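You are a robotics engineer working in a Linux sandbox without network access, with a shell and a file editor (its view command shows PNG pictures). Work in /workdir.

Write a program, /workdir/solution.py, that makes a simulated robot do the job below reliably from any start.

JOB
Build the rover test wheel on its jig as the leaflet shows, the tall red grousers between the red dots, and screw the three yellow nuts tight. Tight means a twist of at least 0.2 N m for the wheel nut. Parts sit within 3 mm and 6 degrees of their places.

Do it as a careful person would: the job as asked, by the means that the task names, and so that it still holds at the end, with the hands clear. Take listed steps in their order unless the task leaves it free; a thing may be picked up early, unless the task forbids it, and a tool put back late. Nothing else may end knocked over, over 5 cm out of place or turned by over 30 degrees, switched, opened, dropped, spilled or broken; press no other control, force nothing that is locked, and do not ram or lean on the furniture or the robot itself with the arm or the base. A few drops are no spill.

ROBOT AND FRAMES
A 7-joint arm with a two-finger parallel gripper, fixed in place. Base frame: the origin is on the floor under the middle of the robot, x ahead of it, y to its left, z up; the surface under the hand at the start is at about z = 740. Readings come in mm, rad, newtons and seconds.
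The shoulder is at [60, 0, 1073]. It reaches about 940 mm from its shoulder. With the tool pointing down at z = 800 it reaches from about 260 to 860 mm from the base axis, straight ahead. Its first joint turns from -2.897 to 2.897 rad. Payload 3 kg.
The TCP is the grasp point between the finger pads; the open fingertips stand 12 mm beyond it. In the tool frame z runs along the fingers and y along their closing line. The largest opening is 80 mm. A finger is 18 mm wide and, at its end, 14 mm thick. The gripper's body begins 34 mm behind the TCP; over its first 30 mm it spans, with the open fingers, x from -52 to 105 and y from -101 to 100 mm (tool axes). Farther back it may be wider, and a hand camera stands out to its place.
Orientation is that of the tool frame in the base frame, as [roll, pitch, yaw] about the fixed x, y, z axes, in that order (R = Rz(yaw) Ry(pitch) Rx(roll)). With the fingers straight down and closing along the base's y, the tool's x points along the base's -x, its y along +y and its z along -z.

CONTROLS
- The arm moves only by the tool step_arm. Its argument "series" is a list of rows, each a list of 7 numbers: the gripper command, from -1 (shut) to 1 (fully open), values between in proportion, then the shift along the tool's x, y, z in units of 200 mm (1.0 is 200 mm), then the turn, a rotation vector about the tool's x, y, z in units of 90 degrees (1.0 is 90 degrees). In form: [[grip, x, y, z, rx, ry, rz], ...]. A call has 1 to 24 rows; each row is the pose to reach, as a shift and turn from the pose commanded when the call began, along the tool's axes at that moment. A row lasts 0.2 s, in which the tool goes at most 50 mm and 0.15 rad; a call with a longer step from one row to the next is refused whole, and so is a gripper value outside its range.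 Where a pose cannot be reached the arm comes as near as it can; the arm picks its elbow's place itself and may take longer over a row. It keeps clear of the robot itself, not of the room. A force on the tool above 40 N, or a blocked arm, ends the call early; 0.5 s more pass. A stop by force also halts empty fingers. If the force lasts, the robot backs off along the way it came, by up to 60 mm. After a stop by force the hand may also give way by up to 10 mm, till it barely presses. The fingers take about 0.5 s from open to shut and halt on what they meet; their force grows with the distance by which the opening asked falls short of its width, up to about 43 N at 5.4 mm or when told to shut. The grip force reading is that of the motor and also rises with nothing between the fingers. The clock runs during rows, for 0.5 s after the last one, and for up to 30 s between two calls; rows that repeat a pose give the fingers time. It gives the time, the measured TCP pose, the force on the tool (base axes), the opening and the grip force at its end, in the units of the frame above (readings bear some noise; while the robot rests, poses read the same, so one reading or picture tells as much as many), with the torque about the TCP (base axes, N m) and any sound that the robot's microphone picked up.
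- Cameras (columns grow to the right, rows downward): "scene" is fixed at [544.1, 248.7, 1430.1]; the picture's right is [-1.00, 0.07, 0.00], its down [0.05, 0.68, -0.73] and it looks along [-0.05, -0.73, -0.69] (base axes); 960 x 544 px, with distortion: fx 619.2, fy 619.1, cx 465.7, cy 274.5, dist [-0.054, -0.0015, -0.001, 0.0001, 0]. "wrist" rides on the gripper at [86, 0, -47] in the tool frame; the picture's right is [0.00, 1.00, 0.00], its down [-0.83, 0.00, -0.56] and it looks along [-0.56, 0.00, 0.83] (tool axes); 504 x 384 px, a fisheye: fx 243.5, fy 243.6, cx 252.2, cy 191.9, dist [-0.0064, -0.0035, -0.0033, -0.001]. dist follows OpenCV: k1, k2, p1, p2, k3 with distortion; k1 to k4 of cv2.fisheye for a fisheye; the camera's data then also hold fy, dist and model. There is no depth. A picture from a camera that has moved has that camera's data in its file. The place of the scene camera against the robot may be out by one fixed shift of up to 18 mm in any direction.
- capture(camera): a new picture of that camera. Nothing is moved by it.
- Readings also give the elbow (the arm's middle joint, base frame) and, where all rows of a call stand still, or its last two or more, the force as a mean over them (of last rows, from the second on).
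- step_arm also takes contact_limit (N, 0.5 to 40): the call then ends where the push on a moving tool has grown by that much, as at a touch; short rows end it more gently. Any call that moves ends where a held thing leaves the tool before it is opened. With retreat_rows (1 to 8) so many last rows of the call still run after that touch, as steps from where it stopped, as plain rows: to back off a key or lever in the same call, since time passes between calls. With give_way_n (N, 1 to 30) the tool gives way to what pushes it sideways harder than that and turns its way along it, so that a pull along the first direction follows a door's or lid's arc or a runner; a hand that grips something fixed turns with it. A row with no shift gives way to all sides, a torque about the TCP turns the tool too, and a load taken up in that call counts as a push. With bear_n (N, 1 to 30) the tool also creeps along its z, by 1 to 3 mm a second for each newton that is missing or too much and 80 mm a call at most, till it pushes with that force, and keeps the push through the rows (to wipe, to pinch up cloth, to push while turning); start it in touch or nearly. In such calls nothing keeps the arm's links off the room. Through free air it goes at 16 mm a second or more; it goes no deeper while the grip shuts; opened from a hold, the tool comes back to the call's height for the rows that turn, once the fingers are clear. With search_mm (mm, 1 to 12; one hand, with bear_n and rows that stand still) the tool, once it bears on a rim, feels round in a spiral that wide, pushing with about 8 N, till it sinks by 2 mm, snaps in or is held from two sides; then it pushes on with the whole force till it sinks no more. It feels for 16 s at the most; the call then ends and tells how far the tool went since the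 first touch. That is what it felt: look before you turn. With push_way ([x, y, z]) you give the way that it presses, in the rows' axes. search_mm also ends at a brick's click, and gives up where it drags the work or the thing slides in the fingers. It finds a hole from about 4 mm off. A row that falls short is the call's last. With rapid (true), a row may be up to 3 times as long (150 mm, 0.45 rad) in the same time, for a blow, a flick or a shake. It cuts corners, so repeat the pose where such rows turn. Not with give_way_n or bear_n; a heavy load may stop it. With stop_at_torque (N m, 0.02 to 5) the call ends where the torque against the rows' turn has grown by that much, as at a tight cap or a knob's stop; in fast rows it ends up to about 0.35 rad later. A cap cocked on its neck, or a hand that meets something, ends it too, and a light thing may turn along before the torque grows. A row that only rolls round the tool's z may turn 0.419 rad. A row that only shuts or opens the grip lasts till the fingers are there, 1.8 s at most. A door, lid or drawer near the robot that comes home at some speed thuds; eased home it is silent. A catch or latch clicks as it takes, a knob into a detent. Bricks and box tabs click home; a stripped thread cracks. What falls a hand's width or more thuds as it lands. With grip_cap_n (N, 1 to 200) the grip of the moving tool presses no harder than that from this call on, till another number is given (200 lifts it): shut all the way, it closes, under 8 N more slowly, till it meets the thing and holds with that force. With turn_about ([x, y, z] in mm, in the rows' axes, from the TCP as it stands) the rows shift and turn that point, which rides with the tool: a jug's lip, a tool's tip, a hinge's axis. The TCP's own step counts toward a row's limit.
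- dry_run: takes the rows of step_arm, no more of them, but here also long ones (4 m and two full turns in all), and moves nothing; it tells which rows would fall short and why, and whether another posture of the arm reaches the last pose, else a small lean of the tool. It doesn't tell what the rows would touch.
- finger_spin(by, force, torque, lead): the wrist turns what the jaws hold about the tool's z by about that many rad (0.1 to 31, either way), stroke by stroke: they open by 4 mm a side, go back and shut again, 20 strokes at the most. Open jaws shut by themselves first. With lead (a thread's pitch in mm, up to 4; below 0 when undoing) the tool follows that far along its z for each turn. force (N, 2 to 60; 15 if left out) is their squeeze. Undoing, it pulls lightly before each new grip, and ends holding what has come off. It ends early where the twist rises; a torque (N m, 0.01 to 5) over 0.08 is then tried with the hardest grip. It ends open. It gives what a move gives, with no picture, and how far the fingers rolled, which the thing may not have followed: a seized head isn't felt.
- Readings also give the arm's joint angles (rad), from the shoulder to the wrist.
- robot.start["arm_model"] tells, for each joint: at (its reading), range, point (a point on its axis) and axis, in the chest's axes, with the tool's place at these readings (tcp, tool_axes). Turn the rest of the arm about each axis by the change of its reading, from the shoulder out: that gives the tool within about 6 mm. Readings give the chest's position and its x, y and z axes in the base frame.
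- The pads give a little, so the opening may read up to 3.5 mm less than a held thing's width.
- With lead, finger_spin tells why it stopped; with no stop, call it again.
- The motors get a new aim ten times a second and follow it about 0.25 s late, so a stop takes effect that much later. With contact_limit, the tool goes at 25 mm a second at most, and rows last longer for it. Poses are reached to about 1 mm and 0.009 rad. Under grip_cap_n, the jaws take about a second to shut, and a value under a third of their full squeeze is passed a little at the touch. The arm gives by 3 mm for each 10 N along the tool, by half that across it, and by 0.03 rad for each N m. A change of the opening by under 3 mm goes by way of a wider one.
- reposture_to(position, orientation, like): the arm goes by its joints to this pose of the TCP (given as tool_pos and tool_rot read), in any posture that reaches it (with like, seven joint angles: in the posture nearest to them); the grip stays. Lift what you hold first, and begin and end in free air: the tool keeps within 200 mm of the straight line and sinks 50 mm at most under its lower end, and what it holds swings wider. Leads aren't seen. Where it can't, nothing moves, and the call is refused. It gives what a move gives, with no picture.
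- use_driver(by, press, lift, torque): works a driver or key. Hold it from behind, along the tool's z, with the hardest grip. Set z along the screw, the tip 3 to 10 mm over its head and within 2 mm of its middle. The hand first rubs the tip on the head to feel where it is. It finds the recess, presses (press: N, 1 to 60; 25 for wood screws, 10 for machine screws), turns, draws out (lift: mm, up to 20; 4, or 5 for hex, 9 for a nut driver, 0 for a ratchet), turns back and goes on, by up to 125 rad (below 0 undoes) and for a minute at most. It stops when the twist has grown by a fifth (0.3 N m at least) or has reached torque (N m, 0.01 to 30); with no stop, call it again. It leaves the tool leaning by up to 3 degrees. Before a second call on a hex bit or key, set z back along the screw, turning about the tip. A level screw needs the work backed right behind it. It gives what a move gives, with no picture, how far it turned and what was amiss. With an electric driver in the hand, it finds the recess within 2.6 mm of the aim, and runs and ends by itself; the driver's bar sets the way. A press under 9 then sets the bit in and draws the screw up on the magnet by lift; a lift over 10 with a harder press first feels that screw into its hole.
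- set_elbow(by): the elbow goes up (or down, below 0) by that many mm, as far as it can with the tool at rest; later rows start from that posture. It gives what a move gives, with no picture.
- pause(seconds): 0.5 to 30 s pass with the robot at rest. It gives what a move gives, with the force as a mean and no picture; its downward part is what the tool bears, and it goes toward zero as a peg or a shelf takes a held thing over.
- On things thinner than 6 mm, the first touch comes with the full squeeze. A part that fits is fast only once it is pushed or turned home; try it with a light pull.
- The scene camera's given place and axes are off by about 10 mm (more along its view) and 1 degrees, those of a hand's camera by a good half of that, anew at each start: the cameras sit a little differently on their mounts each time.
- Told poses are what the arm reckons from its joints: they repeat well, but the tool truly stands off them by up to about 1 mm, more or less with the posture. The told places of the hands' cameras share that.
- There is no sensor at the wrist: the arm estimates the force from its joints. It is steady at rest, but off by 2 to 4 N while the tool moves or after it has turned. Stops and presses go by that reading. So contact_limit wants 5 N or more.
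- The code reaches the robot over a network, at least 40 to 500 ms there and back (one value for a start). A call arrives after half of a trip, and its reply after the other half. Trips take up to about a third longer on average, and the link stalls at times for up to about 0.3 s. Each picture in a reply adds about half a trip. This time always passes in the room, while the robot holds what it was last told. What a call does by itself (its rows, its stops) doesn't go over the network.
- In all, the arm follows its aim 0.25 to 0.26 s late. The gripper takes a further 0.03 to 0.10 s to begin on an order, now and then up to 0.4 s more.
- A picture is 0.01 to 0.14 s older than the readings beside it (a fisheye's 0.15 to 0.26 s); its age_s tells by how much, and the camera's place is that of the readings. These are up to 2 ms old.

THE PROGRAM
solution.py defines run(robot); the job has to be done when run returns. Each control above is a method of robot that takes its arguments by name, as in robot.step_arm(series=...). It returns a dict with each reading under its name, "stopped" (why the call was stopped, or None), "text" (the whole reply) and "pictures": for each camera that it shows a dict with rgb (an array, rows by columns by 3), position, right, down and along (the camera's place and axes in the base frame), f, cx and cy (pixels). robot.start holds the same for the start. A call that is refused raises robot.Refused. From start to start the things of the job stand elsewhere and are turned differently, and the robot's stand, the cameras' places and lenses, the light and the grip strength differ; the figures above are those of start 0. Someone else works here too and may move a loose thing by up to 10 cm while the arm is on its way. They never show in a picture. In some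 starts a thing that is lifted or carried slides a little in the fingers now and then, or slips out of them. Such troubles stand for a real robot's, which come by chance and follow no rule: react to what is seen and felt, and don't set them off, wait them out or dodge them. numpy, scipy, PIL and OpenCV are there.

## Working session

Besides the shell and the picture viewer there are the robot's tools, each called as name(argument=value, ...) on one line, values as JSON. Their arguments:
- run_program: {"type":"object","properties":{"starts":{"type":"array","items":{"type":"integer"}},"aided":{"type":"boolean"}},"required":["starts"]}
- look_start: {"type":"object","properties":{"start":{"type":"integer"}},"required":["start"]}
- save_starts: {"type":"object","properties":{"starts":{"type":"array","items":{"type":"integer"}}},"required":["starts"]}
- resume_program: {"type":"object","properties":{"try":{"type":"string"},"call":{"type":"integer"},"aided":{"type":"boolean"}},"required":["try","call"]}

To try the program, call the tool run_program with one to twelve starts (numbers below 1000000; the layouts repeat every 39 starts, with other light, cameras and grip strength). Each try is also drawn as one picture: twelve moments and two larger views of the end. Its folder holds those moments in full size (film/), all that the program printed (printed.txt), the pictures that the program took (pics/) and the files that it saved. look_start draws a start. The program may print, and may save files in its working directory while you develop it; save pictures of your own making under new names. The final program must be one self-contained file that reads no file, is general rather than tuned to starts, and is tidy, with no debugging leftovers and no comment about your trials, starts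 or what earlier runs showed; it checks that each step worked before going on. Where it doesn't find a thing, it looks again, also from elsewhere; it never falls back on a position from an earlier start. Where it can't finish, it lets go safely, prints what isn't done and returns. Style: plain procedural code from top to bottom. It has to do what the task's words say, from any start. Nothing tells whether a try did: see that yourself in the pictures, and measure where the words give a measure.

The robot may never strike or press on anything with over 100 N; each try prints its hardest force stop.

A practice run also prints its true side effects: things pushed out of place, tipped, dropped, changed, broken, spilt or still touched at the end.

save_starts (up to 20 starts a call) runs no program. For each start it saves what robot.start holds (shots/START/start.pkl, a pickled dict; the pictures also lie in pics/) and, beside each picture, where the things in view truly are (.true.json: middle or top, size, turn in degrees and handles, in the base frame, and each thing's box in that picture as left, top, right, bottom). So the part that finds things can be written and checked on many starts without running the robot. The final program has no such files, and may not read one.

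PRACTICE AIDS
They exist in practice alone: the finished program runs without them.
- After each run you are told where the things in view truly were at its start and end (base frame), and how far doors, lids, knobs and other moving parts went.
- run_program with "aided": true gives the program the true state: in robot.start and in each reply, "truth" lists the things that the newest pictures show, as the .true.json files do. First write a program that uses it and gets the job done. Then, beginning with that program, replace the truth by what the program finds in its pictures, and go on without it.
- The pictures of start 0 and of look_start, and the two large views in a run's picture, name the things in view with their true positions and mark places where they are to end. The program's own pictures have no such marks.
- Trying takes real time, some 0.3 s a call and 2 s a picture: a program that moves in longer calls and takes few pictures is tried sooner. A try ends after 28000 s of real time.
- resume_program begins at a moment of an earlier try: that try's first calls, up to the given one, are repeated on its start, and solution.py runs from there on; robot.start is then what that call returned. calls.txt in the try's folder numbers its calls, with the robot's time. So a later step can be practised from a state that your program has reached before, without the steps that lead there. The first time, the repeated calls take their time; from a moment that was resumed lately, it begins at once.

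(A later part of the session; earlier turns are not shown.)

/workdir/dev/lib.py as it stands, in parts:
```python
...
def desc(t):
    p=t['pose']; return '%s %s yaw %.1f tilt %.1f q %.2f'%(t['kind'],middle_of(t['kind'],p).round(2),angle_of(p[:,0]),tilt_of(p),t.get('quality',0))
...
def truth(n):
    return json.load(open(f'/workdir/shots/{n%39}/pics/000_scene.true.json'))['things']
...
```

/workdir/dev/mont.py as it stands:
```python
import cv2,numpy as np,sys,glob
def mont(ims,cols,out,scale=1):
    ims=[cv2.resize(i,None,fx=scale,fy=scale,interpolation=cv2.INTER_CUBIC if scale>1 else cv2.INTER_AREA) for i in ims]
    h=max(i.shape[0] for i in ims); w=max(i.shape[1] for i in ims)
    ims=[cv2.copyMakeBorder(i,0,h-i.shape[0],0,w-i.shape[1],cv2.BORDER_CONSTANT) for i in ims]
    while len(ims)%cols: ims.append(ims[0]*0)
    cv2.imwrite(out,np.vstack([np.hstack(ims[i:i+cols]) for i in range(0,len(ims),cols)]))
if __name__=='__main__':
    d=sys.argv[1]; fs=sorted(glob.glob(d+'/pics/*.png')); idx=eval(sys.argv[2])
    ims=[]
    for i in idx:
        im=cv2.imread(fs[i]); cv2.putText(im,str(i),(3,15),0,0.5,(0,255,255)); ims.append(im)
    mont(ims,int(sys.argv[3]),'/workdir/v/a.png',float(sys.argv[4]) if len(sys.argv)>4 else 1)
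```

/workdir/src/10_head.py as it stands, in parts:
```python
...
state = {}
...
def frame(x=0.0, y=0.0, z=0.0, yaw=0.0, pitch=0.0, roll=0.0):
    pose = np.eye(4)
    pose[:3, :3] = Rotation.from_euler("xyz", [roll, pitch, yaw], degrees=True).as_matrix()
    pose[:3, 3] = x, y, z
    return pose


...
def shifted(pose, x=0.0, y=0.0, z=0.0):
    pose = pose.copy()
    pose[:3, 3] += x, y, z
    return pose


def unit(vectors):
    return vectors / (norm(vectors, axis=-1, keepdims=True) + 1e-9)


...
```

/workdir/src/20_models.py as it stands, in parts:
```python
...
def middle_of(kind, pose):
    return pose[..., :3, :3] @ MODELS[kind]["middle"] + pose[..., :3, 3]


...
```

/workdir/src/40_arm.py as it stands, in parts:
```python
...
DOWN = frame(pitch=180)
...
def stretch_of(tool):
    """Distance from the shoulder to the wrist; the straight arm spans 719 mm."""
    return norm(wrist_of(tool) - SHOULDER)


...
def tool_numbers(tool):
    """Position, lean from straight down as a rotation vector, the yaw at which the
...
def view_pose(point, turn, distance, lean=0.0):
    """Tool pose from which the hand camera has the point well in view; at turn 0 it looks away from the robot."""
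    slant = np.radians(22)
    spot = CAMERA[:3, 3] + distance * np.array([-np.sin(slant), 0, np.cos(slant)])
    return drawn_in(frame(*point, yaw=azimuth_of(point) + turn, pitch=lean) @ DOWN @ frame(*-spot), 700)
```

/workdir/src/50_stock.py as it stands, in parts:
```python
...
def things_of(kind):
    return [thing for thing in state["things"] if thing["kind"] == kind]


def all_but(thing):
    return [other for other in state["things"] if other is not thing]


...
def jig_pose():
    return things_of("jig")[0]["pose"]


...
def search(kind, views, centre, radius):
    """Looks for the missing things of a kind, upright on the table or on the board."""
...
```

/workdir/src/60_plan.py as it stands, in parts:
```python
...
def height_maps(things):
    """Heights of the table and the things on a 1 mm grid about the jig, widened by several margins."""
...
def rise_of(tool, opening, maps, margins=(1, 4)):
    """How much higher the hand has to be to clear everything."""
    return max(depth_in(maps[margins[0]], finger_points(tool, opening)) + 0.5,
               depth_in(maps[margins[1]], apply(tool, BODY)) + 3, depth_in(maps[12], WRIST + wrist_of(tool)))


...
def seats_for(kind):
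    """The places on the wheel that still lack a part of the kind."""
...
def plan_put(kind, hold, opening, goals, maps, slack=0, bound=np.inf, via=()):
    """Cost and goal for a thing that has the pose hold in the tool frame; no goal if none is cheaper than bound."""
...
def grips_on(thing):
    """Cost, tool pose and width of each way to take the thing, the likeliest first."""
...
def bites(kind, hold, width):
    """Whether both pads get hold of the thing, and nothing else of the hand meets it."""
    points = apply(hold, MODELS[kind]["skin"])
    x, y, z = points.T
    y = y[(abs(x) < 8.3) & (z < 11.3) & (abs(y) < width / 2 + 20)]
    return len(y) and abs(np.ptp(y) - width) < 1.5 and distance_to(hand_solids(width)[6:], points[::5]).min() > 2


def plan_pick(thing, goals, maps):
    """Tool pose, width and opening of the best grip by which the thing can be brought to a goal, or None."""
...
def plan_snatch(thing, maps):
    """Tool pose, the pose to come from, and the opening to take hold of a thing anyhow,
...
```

run_program(starts=[28,29,30,31,35,37,38,12,26,5], aided=true)

```text
start 28: the program ran to its end; ended at 965 s after 501 calls; force stops 0; side effects: none; picture: runs/027_start28/film.png
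truly, at the start (base frame, mm): hub flange middle [25.0, 757.0, 752.0], turned 26.0 degrees; slotted rim middle [-28.0, 465.0, 765.0], turned -15.0 degrees; tall grouser middle [200.0, 622.0, 768.0], turned 89.0 degrees; low grouser middle [148.0, 617.0, 768.0], turned 89.0 degrees; low grouser middle [252.0, 616.0, 768.0], turned 89.0 degrees; tall grouser middle [253.0, 688.0, 768.0], turned 89.0 degrees; low grouser middle [149.0, 684.0, 768.0], turned 89.0 degrees; low grouser middle [201.0, 683.0, 768.0], turned 89.0 degrees; tall grouser middle [150.0, 756.0, 768.0], turned 89.0 degrees; low grouser middle [202.0, 750.0, 768.0], turned 89.0 degrees; low grouser middle [254.0, 750.0, 768.0], turned 89.0 degrees; keeper disc middle [-210.0, 596.0, 748.0], turned -11.0 degrees; wheel nut middle [145.0, 546.0, 759.0], turned 179.0 degrees; wheel nut middle [199.0, 533.0, 759.0], turned 21.0 degrees; wheel nut middle [255.0, 545.0, 759.0], turned 179.0 degrees; sample tin middle [355.0, 552.0, 757.0], turned 7.0 degrees
truly, at the end (base frame, mm): slotted rim middle [-16.0, 637.0, 803.0], turned -120.0 degrees; tall grouser middle [-74.0, 603.0, 805.0], turned -150.0 degrees; low grouser middle [5.0, 579.0, 805.0], turned -69.0 degrees; low grouser middle [-37.0, 579.0, 805.0], turned -109.0 degrees; tall grouser middle [43.0, 603.0, 805.0], turned -30.0 degrees; low grouser middle [-55.0, 684.0, 805.0], turned 131.0 degrees; low grouser middle [-76.0, 647.0, 805.0], turned 170.0 degrees; tall grouser middle [-16.0, 704.0, 805.0], turned 90.0 degrees; low grouser middle [24.0, 684.0, 805.0], turned 50.0 degrees; low grouser middle [45.0, 648.0, 805.0], turned 10.0 degrees; keeper disc middle [-15.0, 636.0, 836.0], turned 120.0 degrees; wheel nut middle [-15.0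, 669.0, 845.0], turned 81.0 degrees; wheel nut middle [-43.0, 621.0, 845.0], turned 81.0 degrees; wheel nut middle [13.0, 621.0, 845.0], turned 80.0 degrees; parts board middle [201.0, 651.0, 748.0], turned -1.0 degrees; wheel leaflet middle [-83.0, 942.0, 873.0], turned 1.0 degrees
The wheel is built and its three nuts are tight.

start 29: the program ran to its end; ended at 991 s after 477 calls; force stops 0; side effects: none; picture: runs/027_start29/film.png
truly, at the start (base frame, mm): hub flange middle [773.0, -81.0, 752.0], turned -117.0 degrees; slotted rim middle [572.0, 171.0, 765.0], turned -169.0 degrees; tall grouser middle [522.0, -217.0, 768.0], turned -1.0 degrees; low grouser middle [517.0, -165.0, 768.0], turned -1.0 degrees; low grouser middle [515.0, -269.0, 768.0], turned -1.0 degrees; tall grouser middle [587.0, -271.0, 768.0], turned -1.0 degrees; low grouser middle [584.0, -167.0, 768.0], turned -1.0 degrees; low grouser middle [583.0, -219.0, 768.0], turned -1.0 degrees; tall grouser middle [657.0, -169.0, 768.0], turned -1.0 degrees; low grouser middle [650.0, -220.0, 768.0], turned -1.0 degrees; low grouser middle [649.0, -272.0, 768.0], turned -1.0 degrees; keeper disc middle [732.0, 170.0, 748.0], turned 11.0 degrees; wheel nut middle [447.0, -160.0, 759.0], turned 89.0 degrees; wheel nut middle [445.0, -215.0, 759.0], turned 89.0 degrees; wheel nut middle [444.0, -270.0, 759.0], turned 89.0 degrees
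truly, at the end (base frame, mm): slotted rim middle [638.0, -35.0, 803.0], turned 150.0 degrees; tall grouser middle [705.0, -34.0, 805.0], turned 0.0 degrees; low grouser middle [580.0, -13.0, 805.0], turned 160.0 degrees; tall grouser middle [604.0, -93.0, 805.0], turned -120.0 degrees; low grouser middle [580.0, -55.0, 805.0], turned -161.0 degrees; low grouser middle [685.0, -74.0, 805.0], turned -40.0 degrees; tall grouser middle [604.0, 24.0, 805.0], turned 120.0 degrees; low grouser middle [649.0, -95.0, 805.0], turned -80.0 degrees; low grouser middle [648.0, 26.0, 805.0], turned 80.0 degrees; keeper disc middle [637.0, -35.0, 836.0], turned -90.0 degrees; wheel nut middle [669.0, -35.0, 845.0], turned 9.0 degrees; wheel nut middle [621.0, -62.0, 845.0], turned 173.0 degrees; wheel nut middle [621.0, -7.0, 845.0], turned -173.0 degrees; parts board middle [550.0, -217.0, 748.0], turned -91.0 degrees; wheel leaflet middle [939.0, -35.0, 873.0], turned -90.0 degrees; sample tin middle [640.0, -405.0, 757.0], turned -94.0 degrees
The wheel is built and its three nuts are tight.

start 30: the program ran to its end; ended at 985 s after 498 calls; force stops 0; side effects: none; picture: runs/027_start30/film.png
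truly, at the start (base frame, mm): hub flange middle [745.0, 8.0, 752.0], turned -1.0 degrees; slotted rim middle [504.0, 264.0, 765.0], turned 16.0 degrees; tall grouser middle [549.0, -160.0, 768.0], turned 11.0 degrees; low grouser middle [534.0, -110.0, 768.0], turned 11.0 degrees; low grouser middle [553.0, -212.0, 768.0], turned 11.0 degrees; tall grouser middle [625.0, -198.0, 768.0], turned 11.0 degrees; low grouser middle [600.0, -97.0, 768.0], turned 11.0 degrees; low grouser middle [609.0, -148.0, 768.0], turned 11.0 degrees; tall grouser middle [671.0, -83.0, 768.0], turned 11.0 degrees; low grouser middle [675.0, -135.0, 768.0], turned 11.0 degrees; low grouser middle [685.0, -187.0, 768.0], turned 11.0 degrees; keeper disc middle [689.0, 274.0, 748.0], turned -93.0 degrees; wheel nut middle [464.0, -120.0, 759.0], turned 101.0 degrees; wheel nut middle [474.0, -174.0, 759.0], turned 101.0 degrees; wheel nut middle [485.0, -228.0, 759.0], turned 101.0 degrees; parts board middle [577.0, -154.0, 748.0], turned -79.0 degrees
truly, at the end (base frame, mm): slotted rim middle [637.0, 64.0, 803.0], turned -90.0 degrees; tall grouser middle [603.0, 123.0, 805.0], turned 120.0 degrees; low grouser middle [648.0, 3.0, 805.0], turned -80.0 degrees; low grouser middle [684.0, 25.0, 805.0], turned -40.0 degrees; tall grouser middle [704.0, 65.0, 805.0], turned 0.0 degrees; low grouser middle [579.0, 43.0, 805.0], turned -159.0 degrees; low grouser middle [684.0, 104.0, 805.0], turned 40.0 degrees; tall grouser middle [603.0, 6.0, 805.0], turned -120.0 degrees; low grouser middle [579.0, 85.0, 805.0], turned 160.0 degrees; low grouser middle [647.0, 125.0, 805.0], turned 80.0 degrees; keeper disc middle [637.0, 64.0, 836.0], turned -90.0 degrees; wheel nut middle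 [621.0, 93.0, 845.0], turned -64.0 degrees; wheel nut middle [669.0, 65.0, 845.0], turned -94.0 degrees; wheel nut middle [621.0, 37.0, 845.0], turned -164.0 degrees; wheel leaflet middle [911.0, -6.0, 873.0], turned -94.0 degrees; parts board middle [577.0, -154.0, 748.0], turned -79.0 degrees
The wheel is built and its three nuts are tight.

start 31: the program ran to its end; ended at 1212 s after 531 calls; force stops 0; side effects: none; picture: runs/027_start31/film.png
truly, at the start (base frame, mm): hub flange middle [568.0, 607.0, 752.0], turned -56.0 degrees; slotted rim middle [229.0, 357.0, 765.0], turned -36.0 degrees; tall grouser middle [589.0, 248.0, 768.0], turned 49.0 degrees; low grouser middle [546.0, 278.0, 768.0], turned 49.0 degrees; low grouser middle [625.0, 210.0, 768.0], turned 49.0 degrees; tall grouser middle [672.0, 265.0, 768.0], turned 49.0 degrees; low grouser middle [590.0, 329.0, 768.0], turned 49.0 degrees; low grouser middle [629.0, 295.0, 768.0], turned 49.0 degrees; tall grouser middle [637.0, 384.0, 768.0], turned 49.0 degrees; low grouser middle [673.0, 345.0, 768.0], turned 49.0 degrees; low grouser middle [712.0, 311.0, 768.0], turned 49.0 degrees; keeper disc middle [397.0, 638.0, 748.0], turned -29.0 degrees; wheel nut middle [498.0, 227.0, 759.0], turned 139.0 degrees; wheel nut middle [539.0, 191.0, 759.0], turned 139.0 degrees; wheel nut middle [583.0, 130.0, 759.0], turned 94.0 degrees
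truly, at the end (base frame, mm): slotted rim middle [511.0, 460.0, 803.0], turned -45.0 degrees; tall grouser middle [559.0, 508.0, 805.0], turned 45.0 degrees; low grouser middle [456.0, 434.0, 805.0], turned -154.0 degrees; low grouser middle [486.0, 405.0, 805.0], turned -114.0 degrees; tall grouser middle [446.0, 477.0, 805.0], turned 165.0 degrees; low grouser middle [562.0, 425.0, 805.0], turned -38.0 degrees; tall grouser middle [529.0, 396.0, 805.0], turned -75.0 degrees; low grouser middle [572.0, 466.0, 805.0], turned 6.0 degrees; keeper disc middle [511.0, 461.0, 836.0], turned -165.0 degrees; wheel nut middle [533.0, 484.0, 845.0], turned 148.0 degrees; wheel nut middle [480.0, 469.0, 845.0], turned 19.0 degrees; wheel nut middle [519.0, 430.0, 845.0], turned -99.0 degrees; parts board middle [608.0, 270.0, 748.0], turned -41.0 degrees; wheel leaflet middle [724.0, 674.0, 873.0], turned -45.0 degrees; sample tin middle [774.0, 202.0, 757.0], turned -49.0 degrees; sample tin middle [712.0, 139.0, 757.0], turned -38.0 degrees
The wheel is built and its three nuts are tight.

start 35: the program ran to its end; ended at 1147 s after 568 calls; force stops 0; side effects: none; picture: runs/027_start35/film.png
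truly, at the start (base frame, mm): hub flange middle [778.0, 36.0, 752.0], turned -69.0 degrees; slotted rim middle [461.0, 119.0, 765.0], turned -104.0 degrees; tall grouser middle [570.0, -165.0, 768.0], turned 1.0 degrees; low grouser middle [564.0, -113.0, 768.0], turned 1.0 degrees; low grouser middle [565.0, -217.0, 768.0], turned 1.0 degrees; tall grouser middle [638.0, -217.0, 768.0], turned 1.0 degrees; low grouser middle [631.0, -113.0, 768.0], turned 1.0 degrees; low grouser middle [632.0, -165.0, 768.0], turned 1.0 degrees; tall grouser middle [704.0, -112.0, 768.0], turned 1.0 degrees; low grouser middle [699.0, -164.0, 768.0], turned 1.0 degrees; low grouser middle [699.0, -216.0, 768.0], turned 1.0 degrees; keeper disc middle [729.0, 226.0, 748.0], turned -62.0 degrees; wheel nut middle [494.0, -111.0, 759.0], turned 91.0 degrees; wheel nut middle [494.0, -166.0, 759.0], turned 91.0 degrees; wheel nut middle [487.0, -221.0, 759.0], turned 31.0 degrees; parts board middle [599.0, -165.0, 748.0], turned -89.0 degrees
truly, at the end (base frame, mm): slotted rim middle [636.0, 65.0, 803.0], turned -90.0 degrees; tall grouser middle [603.0, 124.0, 805.0], turned 120.0 degrees; low grouser middle [579.0, 44.0, 805.0], turned -160.0 degrees; tall grouser middle [704.0, 66.0, 805.0], turned 0.0 degrees; low grouser middle [578.0, 86.0, 805.0], turned 160.0 degrees; low grouser middle [647.0, 5.0, 805.0], turned -80.0 degrees; tall grouser middle [603.0, 7.0, 805.0], turned -120.0 degrees; low grouser middle [683.0, 105.0, 805.0], turned 40.0 degrees; low grouser middle [683.0, 26.0, 805.0], turned -40.0 degrees; keeper disc middle [636.0, 65.0, 836.0], turned 150.0 degrees; wheel nut middle [669.0, 65.0, 845.0], turned -23.0 degrees; wheel nut middle [621.0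, 93.0, 845.0], turned -177.0 degrees; wheel nut middle [621.0, 37.0, 845.0], turned -166.0 degrees; parts board middle [599.0, -165.0, 748.0], turned -89.0 degrees; wheel leaflet middle [948.0, 58.0, 873.0], turned -90.0 degrees; sample tin middle [640.0, -305.0, 757.0], turned -94.0 degrees
The wheel is built and its three nuts are tight.

start 37: the program ran to its end; ended at 835 s after 471 calls; force stops 0; side effects: none; picture: runs/027_start37/film.png
truly, at the start (base frame, mm): hub flange middle [116.0, 770.0, 752.0], turned 105.0 degrees; slotted rim middle [115.0, 480.0, 765.0], turned -21.0 degrees; tall grouser middle [423.0, 574.0, 768.0], turned 96.0 degrees; low grouser middle [372.0, 563.0, 768.0], turned 96.0 degrees; low grouser middle [475.0, 574.0, 768.0], turned 96.0 degrees; tall grouser middle [468.0, 646.0, 768.0], turned 96.0 degrees; low grouser middle [365.0, 630.0, 768.0], turned 96.0 degrees; low grouser middle [417.0, 635.0, 768.0], turned 96.0 degrees; tall grouser middle [357.0, 702.0, 768.0], turned 96.0 degrees; low grouser middle [410.0, 702.0, 768.0], turned 96.0 degrees; low grouser middle [461.0, 707.0, 768.0], turned 96.0 degrees; keeper disc middle [-31.0, 769.0, 748.0], turned 50.0 degrees; wheel nut middle [376.0, 492.0, 759.0], turned -174.0 degrees; wheel nut middle [431.0, 498.0, 759.0], turned -174.0 degrees; wheel nut middle [486.0, 504.0, 759.0], turned -174.0 degrees; parts board middle [420.0, 602.0, 748.0], turned 6.0 degrees
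truly, at the end (base frame, mm): slotted rim middle [235.0, 687.0, 803.0], turned -120.0 degrees; tall grouser middle [235.0, 754.0, 805.0], turned 90.0 degrees; low grouser middle [275.0, 734.0, 805.0], turned 50.0 degrees; tall grouser middle [176.0, 654.0, 805.0], turned -150.0 degrees; low grouser middle [295.0, 697.0, 805.0], turned 9.0 degrees; low grouser middle [213.0, 630.0, 805.0], turned -110.0 degrees; tall grouser middle [293.0, 653.0, 805.0], turned -30.0 degrees; low grouser middle [255.0, 629.0, 805.0], turned -71.0 degrees; low grouser middle [174.0, 698.0, 805.0], turned 170.0 degrees; keeper disc middle [236.0, 687.0, 836.0], turned 0.0 degrees; wheel nut middle [235.0, 719.0, 845.0], turned 58.0 degrees; wheel nut middle [208.0, 671.0, 845.0], turned 88.0 degrees; wheel nut middle [263.0, 671.0, 845.0], turned 120.0 degrees; parts board middle [420.0, 602.0, 748.0], turned 6.0 degrees; wheel leaflet middle [327.0, 966.0, 873.0], turned 8.0 degrees; sample tin middle [605.0, 690.0, 757.0], turned -4.0 degrees
The wheel is built and its three nuts are tight.

start 38: the program ran to its end; ended at 962 s after 469 calls; force stops 0; side effects: none; picture: runs/027_start38/film.png
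truly, at the start (base frame, mm): hub flange middle [26.0, 771.0, 752.0], turned -156.0 degrees; slotted rim middle [-128.0, 421.0, 765.0], turned -3.0 degrees; tall grouser middle [214.0, 589.0, 768.0], turned 98.0 degrees; low grouser middle [164.0, 576.0, 768.0], turned 98.0 degrees; low grouser middle [267.0, 590.0, 768.0], turned 98.0 degrees; tall grouser middle [257.0, 662.0, 768.0], turned 98.0 degrees; low grouser middle [154.0, 642.0, 768.0], turned 98.0 degrees; low grouser middle [206.0, 649.0, 768.0], turned 98.0 degrees; tall grouser middle [145.0, 714.0, 768.0], turned 98.0 degrees; low grouser middle [197.0, 716.0, 768.0], turned 98.0 degrees; low grouser middle [248.0, 723.0, 768.0], turned 98.0 degrees; keeper disc middle [-230.0, 714.0, 748.0], turned 127.0 degrees; wheel nut middle [170.0, 506.0, 759.0], turned -172.0 degrees; wheel nut middle [213.0, 519.0, 759.0], turned -48.0 degrees; wheel nut middle [279.0, 520.0, 759.0], turned -172.0 degrees; sample tin middle [355.0, 552.0, 757.0], turned 7.0 degrees
truly, at the end (base frame, mm): slotted rim middle [-16.0, 637.0, 803.0], turned -120.0 degrees; tall grouser middle [-16.0, 705.0, 805.0], turned 90.0 degrees; low grouser middle [-77.0, 648.0, 805.0], turned 170.0 degrees; low grouser middle [6.0, 580.0, 805.0], turned -70.0 degrees; tall grouser middle [43.0, 604.0, 805.0], turned -30.0 degrees; low grouser middle [-36.0, 579.0, 805.0], turned -109.0 degrees; low grouser middle [45.0, 648.0, 805.0], turned 10.0 degrees; tall grouser middle [-74.0, 603.0, 805.0], turned -150.0 degrees; low grouser middle [-55.0, 684.0, 805.0], turned 130.0 degrees; low grouser middle [24.0, 685.0, 805.0], turned 50.0 degrees; keeper disc middle [-15.0, 638.0, 836.0], turned 0.0 degrees; wheel nut middle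 [-15.0, 669.0, 845.0], turned 95.0 degrees; wheel nut middle [-43.0, 621.0, 845.0], turned -71.0 degrees; wheel nut middle [13.0, 621.0, 845.0], turned -166.0 degrees; parts board middle [210.0, 617.0, 748.0], turned 8.0 degrees; wheel leaflet middle [-21.0, 941.0, 873.0], turned 1.0 degrees
The wheel is built and its three nuts are tight.

start 12: the program ran to its end; ended at 971 s after 473 calls; force stops 0; side effects: none; picture: runs/027_start12/film.png
truly, at the start (base frame, mm): hub flange middle [601.0, 568.0, 752.0], turned 26.0 degrees; slotted rim middle [335.0, 362.0, 765.0], turned 126.0 degrees; tall grouser middle [717.0, 219.0, 768.0], turned 51.0 degrees; low grouser middle [673.0, 247.0, 768.0], turned 51.0 degrees; low grouser middle [754.0, 182.0, 768.0], turned 51.0 degrees; tall grouser middle [799.0, 238.0, 768.0], turned 51.0 degrees; low grouser middle [715.0, 299.0, 768.0], turned 51.0 degrees; low grouser middle [755.0, 267.0, 768.0], turned 51.0 degrees; tall grouser middle [761.0, 356.0, 768.0], turned 51.0 degrees; low grouser middle [797.0, 319.0, 768.0], turned 51.0 degrees; low grouser middle [838.0, 286.0, 768.0], turned 51.0 degrees; keeper disc middle [472.0, 639.0, 748.0], turned -25.0 degrees; wheel nut middle [614.0, 205.0, 759.0], turned -107.0 degrees; wheel nut middle [669.0, 159.0, 759.0], turned 141.0 degrees; wheel nut middle [711.0, 125.0, 759.0], turned 141.0 degrees; sample tin middle [783.0, 69.0, 757.0], turned -38.0 degrees
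truly, at the end (base frame, mm): slotted rim middle [582.0, 391.0, 803.0], turned 75.0 degrees; tall grouser middle [629.0, 439.0, 805.0], turned 45.0 degrees; low grouser middle [633.0, 356.0, 805.0], turned -35.0 degrees; low grouser middle [546.0, 441.0, 805.0], turned 126.0 degrees; tall grouser middle [600.0, 326.0, 805.0], turned -75.0 degrees; low grouser middle [556.0, 334.0, 805.0], turned -115.0 degrees; low grouser middle [586.0, 453.0, 805.0], turned 86.0 degrees; tall grouser middle [517.0, 408.0, 805.0], turned 165.0 degrees; low grouser middle [526.0, 365.0, 805.0], turned -154.0 degrees; low grouser middle [643.0, 397.0, 805.0], turned 5.0 degrees; keeper disc middle [582.0, 391.0, 836.0], turned -165.0 degrees; wheel nut middle [604.0, 413.0, 845.0], turned -75.0 degrees; wheel nut middle [550.0, 399.0, 845.0], turned -155.0 degrees; wheel nut middle [590.0, 359.0, 845.0], turned -161.0 degrees; parts board middle [735.0, 241.0, 748.0], turned -39.0 degrees; wheel leaflet middle [847.0, 557.0, 873.0], turned -44.0 degrees
The wheel is built and its three nuts are tight.

start 26: the program ran to its end; ended at 893 s after 493 calls; force stops 0; side effects: none; picture: runs/027_start26/film.png
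truly, at the start (base frame, mm): hub flange middle [6.0, 761.0, 752.0], turned 67.0 degrees; slotted rim middle [-64.0, 433.0, 765.0], turned -116.0 degrees; tall grouser middle [248.0, 604.0, 768.0], turned 104.0 degrees; low grouser middle [199.0, 586.0, 768.0], turned 104.0 degrees; low grouser middle [300.0, 611.0, 768.0], turned 104.0 degrees; tall grouser middle [282.0, 682.0, 768.0], turned 104.0 degrees; low grouser middle [182.0, 651.0, 768.0], turned 104.0 degrees; low grouser middle [233.0, 664.0, 768.0], turned 104.0 degrees; tall grouser middle [165.0, 721.0, 768.0], turned 104.0 degrees; low grouser middle [216.0, 729.0, 768.0], turned 104.0 degrees; low grouser middle [267.0, 741.0, 768.0], turned 104.0 degrees; keeper disc middle [-196.0, 677.0, 748.0], turned -120.0 degrees; wheel nut middle [228.0, 518.0, 759.0], turned -170.0 degrees; wheel nut middle [266.0, 530.0, 759.0], turned -166.0 degrees; wheel nut middle [320.0, 543.0, 759.0], turned -166.0 degrees; sample tin middle [405.0, 552.0, 757.0], turned 7.0 degrees
truly, at the end (base frame, mm): slotted rim middle [35.0, 637.0, 803.0], turned -120.0 degrees; tall grouser middle [36.0, 704.0, 805.0], turned 90.0 degrees; low grouser middle [14.0, 579.0, 805.0], turned -110.0 degrees; low grouser middle [75.0, 684.0, 805.0], turned 51.0 degrees; tall grouser middle [94.0, 603.0, 805.0], turned -30.0 degrees; low grouser middle [56.0, 579.0, 805.0], turned -70.0 degrees; low grouser middle [96.0, 647.0, 805.0], turned 11.0 degrees; tall grouser middle [-23.0, 603.0, 805.0], turned -150.0 degrees; low grouser middle [-25.0, 647.0, 805.0], turned 170.0 degrees; low grouser middle [-4.0, 684.0, 805.0], turned 130.0 degrees; keeper disc middle [35.0, 637.0, 836.0], turned 120.0 degrees; wheel nut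 middle [7.0, 621.0, 845.0], turned 120.0 degrees; wheel nut middle [63.0, 621.0, 845.0], turned -21.0 degrees; wheel nut middle [35.0, 669.0, 845.0], turned 115.0 degrees; parts board middle [241.0, 632.0, 748.0], turned 14.0 degrees; wheel leaflet middle [23.0, 933.0, 873.0], turned -1.0 degrees
The wheel is built and its three nuts are tight.

start 5: the program ran to its end; ended at 832 s after 472 calls; force stops 0; side effects: none; picture: runs/027_start5/film.png
truly, at the start (base frame, mm): hub flange middle [223.0, 769.0, 752.0], turned -96.0 degrees; slotted rim middle [-16.0, 563.0, 765.0], turned 165.0 degrees; tall grouser middle [402.0, 587.0, 768.0], turned 104.0 degrees; low grouser middle [353.0, 570.0, 768.0], turned 104.0 degrees; low grouser middle [454.0, 594.0, 768.0], turned 104.0 degrees; tall grouser middle [437.0, 665.0, 768.0], turned 104.0 degrees; low grouser middle [337.0, 635.0, 768.0], turned 104.0 degrees; low grouser middle [388.0, 647.0, 768.0], turned 104.0 degrees; tall grouser middle [320.0, 705.0, 768.0], turned 104.0 degrees; low grouser middle [372.0, 712.0, 768.0], turned 104.0 degrees; low grouser middle [422.0, 724.0, 768.0], turned 104.0 degrees; keeper disc middle [-20.0, 735.0, 748.0], turned 46.0 degrees; wheel nut middle [366.0, 500.0, 759.0], turned -166.0 degrees; wheel nut middle [420.0, 513.0, 759.0], turned -166.0 degrees; wheel nut middle [479.0, 546.0, 759.0], turned -52.0 degrees
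truly, at the end (base frame, mm): slotted rim middle [185.0, 637.0, 803.0], turned 120.0 degrees; tall grouser middle [127.0, 604.0, 805.0], turned -150.0 degrees; low grouser middle [225.0, 684.0, 805.0], turned 50.0 degrees; low grouser middle [246.0, 648.0, 805.0], turned 10.0 degrees; tall grouser middle [244.0, 604.0, 805.0], turned -30.0 degrees; low grouser middle [207.0, 580.0, 805.0], turned -68.0 degrees; low grouser middle [125.0, 647.0, 805.0], turned 170.0 degrees; tall grouser middle [185.0, 705.0, 805.0], turned 90.0 degrees; low grouser middle [165.0, 580.0, 805.0], turned -110.0 degrees; low grouser middle [145.0, 684.0, 805.0], turned 131.0 degrees; keeper disc middle [186.0, 637.0, 836.0], turned 120.0 degrees; wheel nut middle [185.0, 669.0, 845.0], turned -40.0 degrees; wheel nut middle [157.0, 621.0, 845.0], turned -174.0 degrees; wheel nut middle [213.0, 621.0, 845.0], turned -5.0 degrees; parts board middle [395.0, 615.0, 748.0], turned 14.0 degrees; wheel leaflet middle [177.0, 943.0, 873.0], turned -1.0 degrees
The wheel is built and its three nuts are tight.
```

```bash
cd /workdir; for d in runs/027_*; do s=$(basename $d); echo "== $s $(tail -1 $d/log.txt | cut -d']' -f1)"; python3 dev/S.py $s; done
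```

```text
== 027_start12 [437 970.9 1281
132 low[673 247 767] t0 P 5 [26 38 0 71 578] hold *0.39[0 0 -0 -3] 0.43 0.47 0.46 0.47 ok
246 nut[615 204 758] t0 P -0 [25 38 -0 -83 512] sank seat0.20/5.5 ok
301 nut[670 159 759] t0 P -0 [25 38 -0 42 550] seat0.16/4.9 ok
356 nut[713 126 758] t0 P -0 [25 38 0 -104 584] sank seat0.17/5.6 ok
411 - ok
plain 11
== 027_start26 [460 893.2 1189
22 flange[6 760 751] t0 P 3 [28 40 0 -105 682] T:hub [-48 774 752] t0 conf0.01/0.01 LOST leads0.87 close[-48 774 750] t0 p0 q0.86
65 rim[-62 433 765] t0 P -0 [17 30 0 -94 405] sank ok
139 low[182 651 767] t0 P 5 [26 38 0 -113 579] sank ok
269 nut[229 518 758] t0 P -0 [25 38 -0 120 467] seat0.34/5.5 ok
321 nut[267 530 758] t0 P -0 [25 38 0 -87 490] seat0.25/6.2 ok
378 nut[320 544 759] t0 P -0 [25 38 -0 128 523] seat0.22/5.8 ok
435 - ok
plain 10
== 027_start28 [469 964.8 1272
41 rim[-27 466 765] t0 P -0 [17 30 -0 74 436] sank ok
98 tall[253 691 767] t0 P 3 [3 16 0 -33 638] seat0.43/7.0 ok
125 low[148 618 767] t0 P 5 [26 38 0 48 542] sank ok
257 nut[146 547 759] t0 P -0 [25 38 0 81 475] sank seat0.34/5.3 ok
310 nut[201 534 759] t0 P -0 [25 38 -0 -78 473] seat0.26/5.6 ok
363 nut[256 547 759] t0 P -0 [25 38 0 -73 501] T:whee[175 557 759] t0 conf0.23/0.00 LOST leads0.67 close[176 557 759] t4 p2 q0.56
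388 nut[176 557 759] t4 P 0 [25 38 -0 -66 491] seat0.16/6.3 ok
445 - ok
plain 9
== 027_start29 [446 990.5 1205
246 nut[447 -160 758] t0 P -0 [25 38 0 -86 344] sank seat0.21/5.7 ok
304 nut[445 -215 758] t0 P -0 [25 38 0 131 366] sank seat0.20/5.7 ok
363 nut[444 -270 759] t0 P -0 [25 38 0 122 393] seat0.18/6.3 ok
423 - ok
plain 12
== 027_start30 [465 984.3 1306
22 flange[745 8 751] t0 P 2 [28 40 -0 -20 606] conf0.46/0.03 LOST leads0.85 close[747 -23 751] t0 p0 q0.89
273 nut[464 -121 758] t0 P -0 [25 38 0 -91 347] seat0.18/5.8 ok
330 nut[474 -175 759] t0 P -0 [25 38 -0 125 374] sank seat0.41/5.5 ok
385 nut[485 -229 759] t0 P -0 [25 38 0 25 405] seat0.14/6.1 ok
442 - ok
plain 12
== 027_start31 [497 1211.7 1780
40 rim[230 354 765] t0 P -0 [17 30 0 -129 364] 
44 rim[230 356 764] t0 P -0 [17 30 0 -93 351] T:slot[292 395 765] t0 conf0.45/0.04 LOST leads0.73 close[292 395 765] t0 p0 q0.74
184 low[673 346 768] t0 P 0 [3 16 0 -26 631] seat0.34/0.2
278 nut[498 226 759] t0 P -0 [25 38 0 30 415] seat0.20/5.5 ok
331 nut[540 190 759] t0 P -0 [25 38 -0 -25 438] sank seat0.16/6.1 ok
391 nut[584 130 759] t0 P -0 [25 38 -0 -122 462] sank seat0.20/5.8 ok
450 - ok
plain 11
== 027_start35 [533 1146.9 1530
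58 tall[704 -112 767] t0 P -0 [3 16 0 -36 576] SLIP67 LOST T:tall[602 -172 768] t0 leads0.01
87 tall[571 -165 767] t0 P -0 [3 16 0 -29 460] hold 0.66 *0.81[0 -0 3 -4] 0.77 0.75 0.75 sank ok
110 tall[638 -217 767] t0 P 0 [3 16 0 -27 539] ok leads0.00 leads0.50 close[602 -172 768] t0 p0 q0.52
308 nut[494 -111 758] t0 P -0 [25 38 0 -34 372] seat0.28/5.6 ok
362 nut[494 -166 758] t0 P -0 [25 38 -0 -87 389] seat0.14/5.5 ok
415 nut[487 -221 759] t0 P -0 [25 38 0 24 404] SLIP424 LOST T:whee[411 -205 752] t90 leads0.50 close[410 -205 752] t92 p88 q0.55
444 nut[410 -205 752] t92 P 11 [25 38 -30 63 368] seat0.51/11.4 seat0.50/5.7 ok
510 - ok
plain 10
== 027_start37 [435 835.3 1186
60 tall[357 703 768] t0 P 7 [38 50 0 71 679] sank ok
116 low[364 631 768] t0 P 5 [26 38 0 75 617] hold *0.39[0 0 -0 -2] 0.41 0.49 0.44 0.45 ok
134 low[409 703 768] t0 P 6 [26 38 0 73 701] hold *0.38[0 0 -0 -2] 0.41 0.38 0.44 0.45 ok
153 low[417 635 768] t0 P 5 [26 38 0 -103 645] conf0.46/0.39 ok
246 nut[378 492 759] t0 P -0 [25 38 0 -15 507] seat0.24/5.9 ok
304 nut[432 499 759] t0 P -0 [25 38 0 124 543] seat0.14/5.2 ok
357 nut[486 505 759] t0 P -0 [25 38 0 -83 581] sank seat0.16/5.2 ok
411 - ok
plain 8
== 027_start38 [438 960.8 1202
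41 rim[-127 422 763] t0 P -0 [17 30 0 72 425] sank ok
247 nut[171 506 758] t0 P -0 [25 38 0 24 440] seat0.18/6.4 ok
304 nut[213 520 758] t0 P -0 [25 38 0 133 464] seat0.15/5.6 ok
356 nut[279 521 758] t0 P -0 [25 38 0 -70 487] sank seat0.19/5.9 ok
415 - ok
plain 11
== 027_start5 [439 832.0 1114
97 tall[437 665 767] t0 P 1 [3 16 0 -6 684] seat0.39/-1.2
247 nut[366 501 758] t0 P -0 [25 38 -0 -17 508] seat0.14/6.1 ok
304 nut[420 514 759] t0 P -0 [25 38 0 122 547] seat0.13/5.2 ok
357 nut[478 546 759] t0 P -0 [25 38 0 -86 607] sank seat0.17/5.8 ok
416 - ok
plain 11
```

```bash
cd /workdir && cp -r src src_027 && cat > dev/slips.py <<'E'
import re,glob,numpy as np
for f in sorted(glob.glob('/workdir/runs/0*/log.txt')):
    L=open(f,errors='ignore').read().splitlines(); jig=None; cur=None
    for i,l in enumerate(L):
        m=re.search(r'\] jig \[(.*?)\]',l)
        if m: jig=np.array(m[1].split(),float)
        m=re.search(r'plan (\w+) \[(.*?)\].*tilt ([\d.]+).*cost [-\d.]+ \[(.*?)\]',l)
        if m: cur=m
        if 'left the tool' in l and cur:
            p=np.array(re.search(r'\. \[(.*?)\]',l)[1].split(','),float); o=np.array(cur[2].split(),float)
            print(f.split('/')[-2],l.split()[0],cur[1],'t',cur[3],'w',cur[4].split()[0],'at',(p-o).round(),'r %.0f'%np.linalg.norm((p-jig)[:2]),re.search(r'in row (\d+)',l)[0])
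E
python3 dev/slips.py; cat dev/x_drop.py; grep -h "left the tool" runs/027*/log.txt | cut -c1-420
```

```text
019_start15 [708 nut t 0.0 w 25. at [-98. 160. 126.] r 55 in row 14
019_start15 [749 nut t 0.0 w 25. at [-52. 104. 124.] r 174 in row 16
019_start24 [367 low t 0.0 w 3. at [-141.  193.  116.] r 108 in row 21
019_start24 [451 low t 0.0 w 3. at [-39.  92. 114.] r 185 in row 12
019_start36 [31 flange t 0.0 w 28. at [ -9.   4. 134.] r 119 in row 8
019_start36 [145 low t 0.1 w 3. at [113. -17. 114.] r 90 in row 16
019_start36 [217 low t 0.0 w 3. at [101.  73. 112.] r 72 in row 19
019_start36 [765 nut t 0.0 w 25. at [ 57.  14. 126.] r 283 in row 12
022_start3 [31 flange t 0.0 w 28. at [ -1.   3. 132.] r 153 in row 7
022_start3 [274 low t 0.1 w 26. at [-66. 107. 120.] r 100 in row 10
022_start3 [443 low t 0.0 w 3. at [ 24.  56. 121.] r 124 in row 14
022_start4 [403 nut t 0.0 w 25. at [ 95.  64. 127.] r 140 in row 13
022_start4 [465 nut t 0.1 w 25. at [ 1.  1. 44.] r 33 in row 4
022_start4 [495 nut t 0.0 w 25. at [ 64.  61. 127.] r 181 in row 14
022_start4 [936 nut t 0.1 w 25. at [-1. -0. 40.] r 33 in row 3
022_start6 [49 rim t 0.0 w 17. at [ 67. -42. 140.] r 121 in row 10
022_start6 [342 low t 90.0 w 26. at [18. 10. 46.] r 141 in row 7
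022_start6 [601 nut t 0.1 w 25. at [-2.  1. 40.] r 30 in row 4
022_start7 [134 tall t 92.0 w 38. at [-186.  220.   59.] r 211 in row 22
025_start21 [174 tall t 90.0 w 38. at [29. 30. 71.] r 191 in row 7
025_start21 [460 low t 91.1 w 26. at [11. 19. 41.] r 153 in row 3
027_start35 [67 tall t 0.0 w 3. at [-127.  180.  131.] r 60 in row 22
027_start35 [424 nut t 0.0 w 25. at [  7.  14. 129.] r 307 in row 8
_move = move
_budget = dict(tall=1, low=2, nut=1)
def move(*w, **o):
    h = state['held']
    if h and o.get('stride') == 35 and len(w) > 6 and _budget.get(h['kind'], 0) > 0 and h['pose'][2, 3] > 744 and tilt_of(h['pose']) < 5:
        _budget[h['kind']] -= 1
        rng = np.random.default_rng(int(abs(h['pose'][0, 3] * 1000)))
        k = rng.integers(3, len(w) - 1)
        _move(*w[:k], stride=35, turn=0.148)
        note('PRACTICE DROP', h['kind'], k, len(w))
        set_grip(state['width'] + 20)
        set_grip(0)
        return False
    return _move(*w, **o)
[67 130.8 199]     . [577.1, 67.4, 898.2] F [-3.0, 0.8, -3.4] op 0.0 31.1 q [-0.5  0.2  0.6  2.3 -0.2  0.6 -1.7] stopped in row 22: the held thing left the tool; the commanded pose is now the measured one {'heard': 'thud'}
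[424 895.5 1207]     . [493.7, -206.5, 887.5] F [0.7, 1.5, -1.0] op 0.0 30.2 q [-0.1  0.1 -0.3  2.5  0.1  0.6 -1.2] stopped in row 8: the held thing left the tool; the commanded pose is now the measured one 
```

```bash
cd /workdir/dev; cat t22.py; (OMP_NUM_THREADS=1 timeout 550 python3 t22.py 0 > /tmp/a0 2>&1 &  OMP_NUM_THREADS=1 timeout 550 python3 t22.py 1 > /tmp/a1 2>&1; wait); tail -n 25 /tmp/a0 /tmp/a1 | cut -c1-200
```

```text
from lib import *
import lib
lib.note=lambda *a:None
calls=[0]
def cr(*a): calls[0]+=1; return True
lib.can_reach=cr
rng=np.random.default_rng(int(sys.argv[1]))
from collections import Counter
tot=Counter(); fails=[]
for n,things in list(pickle.load(open('layouts.pkl','rb')).items())[int(sys.argv[1])::2]:
    [t.update(seat=None) for t in things]; state.update(cramped=[],things=things,aim=view_pose(things[0]['pose'][:3,3],0,300),held=None); s=[]; t0=time.time()
    feet = np.vstack([apply(thing["pose"], MODELS[thing["kind"]]["hull"]) for thing in state["things"]])
    state["ground"] = cv2.convexHull(feet[feet[:, 2] < TABLE + 10, :2].astype(np.float32))
    rec=[]
    for kind,cnt in COUNT.items():
        for i in range(cnt):
            loose=sorted([t for t in things_of(kind) if is_loose(t)],key=lambda t:norm(t['pose'][:3,3]-jig_pose()[:3,3]))
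            for t in loose:
                maps=height_maps(all_but(t))
                p=plan_pick(t,seats_for(kind),maps)
                if p: break
            else:
                s.append(kind.upper()+'-FAIL' if loose else 'none'); t.update(pose=seats_for(kind)[0],seat=seats_for(kind)[0]); continue
            tool,w,op=p; hold=inv(tool)@t['pose']
            c,seat=plan_put(kind,hold,op,seats_for(kind),maps)
            rise=rise_of(seat@inv(hold),op,maps)
            nb=tool_numbers(tool); lean=np.degrees(norm(nb[3:6])); tw=max(abs(nb[7]),abs(tool_numbers(seat@inv(hold))[7]))
            x=('L' if kind in LENGTH and w>5 else '')+(' n' if op<w+10 else '')+(' l%.0f'%lean if lean>21 else '')+(' r%.0f'%rise if rise>(30 if kind=='flange' or w>5 and kind in LENGTH else 6.5 if kind=='nut' else 0.5) else '')+(' tw%.0f'%tw if tw>155 else '')
            if x and x!='L': s.append(kind[:2]+':'+x.strip())
            if (kind in LENGTH or kind=='nut') and rng.random()<0.35:
                a,b=middle_of(kind,t['pose']),middle_of(kind,seat)
                low=height_maps([o for o in things if o['kind'] in('board','clip')])[1]
                for _ in range(100):
                    P=a+(b-a)*rng.uniform(0,1)+rng.normal(0,30,3)
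                    yaw=rng.uniform(0,360)
                    pitches=[68,] if kind=='nut' and rng.random()<.6 else [180] if kind=='nut' else [-90] if rng.random()<.3 else range(-40,25,2)
                    best=None
                    for pit in pitches:
                        r=frame(yaw=yaw)@frame(pitch=pit,roll=0 if kind=='nut' else 90); r=shifted(r,*(P-middle_of(kind,r)))
                        pts=apply(r,MODELS[kind]['skin'])
                        r=shifted(r,z=max(depth_in(low,pts),-gap_under(kind,r)))
                        h=apply(r,MODELS[kind]['body']).mean(0)[2]
                        if best is None or h<best[0]: best=h,r,pit
                    pts=apply(best[1],MODELS[kind]['skin'])
                    lf=things_of('leaflet')
                    if all(distance_to(MODELS[o['kind']]['solids'],apply(inv(o['pose']),pts)).min()>-.3 for o in all_but(t) if o['kind']!='clip') and all(apply(inv(o['pose']),pts)[:,0].max()<0 for o in lf): break
                t['pose']=best[1]; t1=time.time(); calls[0]=0
                for k,goals in enumerate([seats_for(kind)]+places_for(t,MODELS[kind]['rests'][:4],maps)):
                    g=plan_pick(t,goals,maps)
                    if g: break
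                else:
                    k='S' if plan_snatch(t,maps) else 'X'
                    if k=='X': fails.append((n,kind,best[2],round(norm((middle_of(kind,t['pose'])-jig_pose()[:3,3])[:2])),round(norm((t['pose'][:3,3]-SHOULDER)[:2])),round(middle_of(kind,t['pose'])[2])))
                if k in (2,3,4):
                    hold2=inv(g[0])@t['pose']; t['pose']=plan_put(kind,hold2,g[2],goals,maps)[1]
                    ok=any(plan_pick(t,gl,maps) for gl in [seats_for(kind)]+places_for(t,MODELS[kind]['rests'][:1],maps)); k='%d%s'%(k,'+' if ok else '-')
                rec.append('%s%d:%s(%.0fs,%d)'%(kind[0],best[2],k,time.time()-t1,calls[0])); tot[kind[0],k]+=1
            t.update(pose=seat,seat=seat); state['aim']=seat@inv(hold)
    print(n,'%.0fs'%(time.time()-t0),' | '.join(s),'  ##',*rec,flush=True)
print(tot); print(fails)
==> /tmp/a0 <==
0 12s ta:tw168   ## t0:2+(5s,4) l0:2+(5s,3)
2 18s ta:L r30 | ta:tw167   ## t-6:2+(4s,3) l-90:1(1s,1) l-32:2+(5s,3) n180:3+(6s,6) n68:0(1s,1)
4 40s ta:L r30 | ta:tw174   ## t6:2+(5s,4) l-90:3+(2s,4) l0:0(1s,1) n180:3+(30s,9)
6 14s ta:L r30 | ta:tw168   ## t6:2+(3s,4) t-6:2+(3s,3) l12:1(4s,3) n68:0(1s,1)
8 22s fl:r48 | ta:tw171 | ke:l25   ## t12:1(1s,1) l-18:2+(5s,3) l-22:2+(5s,3) l-90:3+(2s,6) l8:1(2s,1) l0:2+(6s,3)
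10 13s ta:tw169   ## t-6:2+(5s,4) l-90:0(0s,3) n180:S(5s,1)
12 5s lo:r7 | lo:tw164   ## n68:2+(3s,3)
14 19s ta:L r30   ## t6:2+(4s,3) l8:2+(6s,3) l-90:0(0s,1) l-90:0(0s,2) n68:0(2s,1) n68:S(4s,1)
16 11s lo:r16   ## l-90:3+(3s,7) l-8:2+(5s,4) l8:1(1s,1)
18 22s ta:L r30 | ta:tw173 | KEEPER-FAIL   ## l8:S(3s,1) l8:2+(5s,4) l8:2+(5s,4) n180:3+(7s,4)
20 44s ke:l25 r6   ## l8:2+(5s,4) l-90:3+(3s,6) l-8:1(1s,1) n180:3+(32s,8)
22 44s ta:tw167   ## l-16:2+(5s,5) n68:X(4s,0) n180:3+(33s,7)
24 42s ta:L r30 | ta:tw168   ## l0:2+(5s,4) l8:S(3s,1) n180:3+(32s,5)
26 12s ta:L r30 | ta:tw164   ## l-32:3+(2s,6) l-90:0(0s,1) l14:2+(5s,3) l-90:0(0s,3) n68:S(2s,1)
28 41s ta:tw169 | lo:r16   ## l8:2+(5s,3) l-90:0(0s,2) n180:3+(34s,8)
30 23s ta:L r30 | ta:tw168   ## t6:2+(5s,4) t16:X(3s,0) l-90:1(1s,1) l8:2+(6s,4) l-8:2+(5s,5)
32 8s ta:tw169   ## t16:S(3s,1) n68:S(3s,1)
34 16s ta:tw160 | lo:r7   ## t-90:0(0s,1) l8:2+(5s,4) l8:2+(5s,3) l-90:3+(1s,5) n68:2+(2s,3)
36 22s fl:r47 tw156 | ta:L r30 | lo:tw166   ## t2:2+(4s,5) l-90:X(4s,0) l-90:S(4s,1) l-12:2+(5s,3) l8:1(2s,1)
38 9s ta:tw169   ## l0:2+(7s,4)
Counter({('l', '2+'): 20, ('t', '2+'): 9, ('l', 1): 7, ('n', '3+'): 7, ('l', 0): 7, ('l', '3+'): 6, ('n', 'S'): 4, ('n', 0): 3, ('l', 'S'): 3, ('n', '2+'): 2, ('t', 1): 1, ('n', 'X'): 1, ('t', 'X'): 1
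[(22, 'nut', 68, 59, 691, 757), (30, 'tall', 16, 71, 603, 747), (36, 'low', -90, 58, 683, 759)]

==> /tmp/a1 <==
1 19s ta:tw163   ## t-6:X(2s,0) l-90:0(0s,1) n180:4-(13s,3) n68:0(0s,2)
3 13s ta:tw169   ## t10:S(2s,1) l8:X(3s,0) l-90:0(0s,3) n180:S(5s,1)
5 11s ta:L r30 | lo:tw167   ## t-90:3+(2s,8) l24:S(2s,1) l-90:0(0s,5) n180:S(5s,1)
7 8s    ## l8:2+(6s,5)
9 13s    ## t-90:1(1s,1) l8:2+(5s,5) l-34:2+(6s,4)
11 11s ta:tw168   ## t-90:0(0s,1) l8:2+(5s,4) l18:1(3s,1)
13 14s fl:r47 | ta:tw168   ## t6:1(1s,1) l-90:3+(4s,6) l-90:0(0s,2) l-24:2+(6s,3) l2:1(1s,1)
15 39s ta:r3 | ta:tw165 | lo:r7 | lo:l25 r14 | ke:l35   ## t6:2+(4s,3) l22:2+(5s,5) l-90:S(4s,1) l8:2+(4s,3) n180:3+(20s,8) n68:0(1s,1)
17 16s    ## t6:2+(5s,5) l8:2+(5s,4) l8:1(1s,1) n68:2+(3s,6)
19 6s ta:tw168   ## l-90:0(0s,1) n68:2+(3s,3)
21 5s lo:tw164   ## t-90:3+(2s,5) l-90:0(0s,7)
23 13s ta:L r30   ## t0:2+(5s,3) l-22:2+(4s,3) l-16:1(2s,1)
25 13s ta:tw173   ## t-90:3+(2s,5) t-90:1(2s,1) t6:2+(5s,4) l8:S(3s,1)
27 14s ta:tw173   ## l8:2+(4s,3) l8:2+(5s,4) l8:1(2s,1)
29 24s ta:L r30 | ta:tw158 | lo:tw159   ## t6:2+(5s,5) l18:2+(5s,3) l24:2+(6s,3) l22:2+(5s,7) n68:0(1s,2)
31 8s ta:L r30 | ta:tw163   ## n180:3+(6s,4)
33 31s ta:L r30   ## t0:X(3s,0) n180:3+(14s,5) n180:3+(13s,4)
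35 14s ta:tw168   ## t-90:2+(6s,4) l8:2+(5s,5) n68:0(1s,1)
37 18s ta:L r30   ## t-16:S(2s,1) l8:2+(5s,4) l-90:1(1s,1) l8:2+(5s,4) n68:S(3s,1)
Counter({('l', '2+'): 17, ('l', 0): 6, ('l', 1): 6, ('t', '2+'): 6, ('n', 0): 4, ('n', '3+'): 4, ('n', 'S'): 3, ('t', '3+'): 3, ('l', 'S'): 3, ('t', 1): 3, ('t', 'X'): 2, ('t', 'S'): 2, ('n', '2+'): 2
[(1, 'tall', -6, 77, 636, 747), (3, 'low', 8, 70, 740, 750), (33, 'tall', 0, 106, 650, 748)]
```

```bash
cd /workdir; grep -h "plan keeper" runs/01[89]_start18/log.txt | cut -c1-200; cd dev; cat > t35.py <<'E'
from lib import *
import lib
lib.can_reach=lambda *a:True
things=pickle.load(open('layouts.pkl','rb'))[18]
[t.update(seat=None) for t in things]; state.update(cramped=[],things=things,aim=view_pose(things[0]['pose'][:3,3],0,300),held=None)
for t in things:
    if t['kind'] in('jig','keeper','leaflet'): print(desc(t), stretch_of(frame(*middle_of(t['kind'],t['pose'])+[0,0,12])@DOWN))
print([ (t['name'],t['centre']) for t in truth(18) if 'keep' in t['name']])
for kind in ('flange','rim','tall','low'):
    for t in things_of(kind): s=seats_for(kind)[0]; t.update(pose=s,seat=s)
t=things_of('keeper')[0]; maps=height_maps(all_but(t))
print(norm((t['pose']-jig_pose())[:2,3]))
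plan_pick(t,seats_for('keeper'),maps)
G=[(rise_of(tool,w+6.5,maps),c,np.degrees(np.arcsin(tool[2,0])),tool_numbers(tool)[7],stretch_of(tool),tool) for c,tool,w in grips_on(t) if c<np.inf]
for g in sorted(G,key=lambda g:g[0])[:8]:
    tool=shifted(g[-1],z=max(g[0],0)); hold=inv(tool)@t['pose']
    print(np.round(g[:-1],1),[bites('keeper', shifted(hold, *slip * tool[:3, :3].T @ unit(tool[:3, 0] * [1, 1, 0])), 25) for slip in (-3, 3)], plan_put('keeper',hold,31.5,seats_for('keeper'),maps)[0])
print(plan_snatch(t,maps))
E
python3 t35.py
```

```text
[258 418.7 567] plan keeper [393.56 814.06 747.68] yaw -5.3 tilt 0.1 q 0.00 cost 11.1 [ 25.  45. 116. 710.]
jig [439.42 534.93 792.5 ] yaw 44.9 tilt 0.0 q 0.00 571.1443476770589
leaflet [664.83 666.02 880.31] yaw 40.2 tilt 30.0 q 0.00 812.0917860723387
keeper [393.   818.   748.25] yaw -5.7 tilt 0.0 q 0.00 802.1843777668937
[('keeper disc', [393.0, 818.0, 748.0])]
286.853865089105
plan keeper [393.   818.   748.25] yaw -5.7 tilt 0.0 q 0.00 cost inf None
None
```

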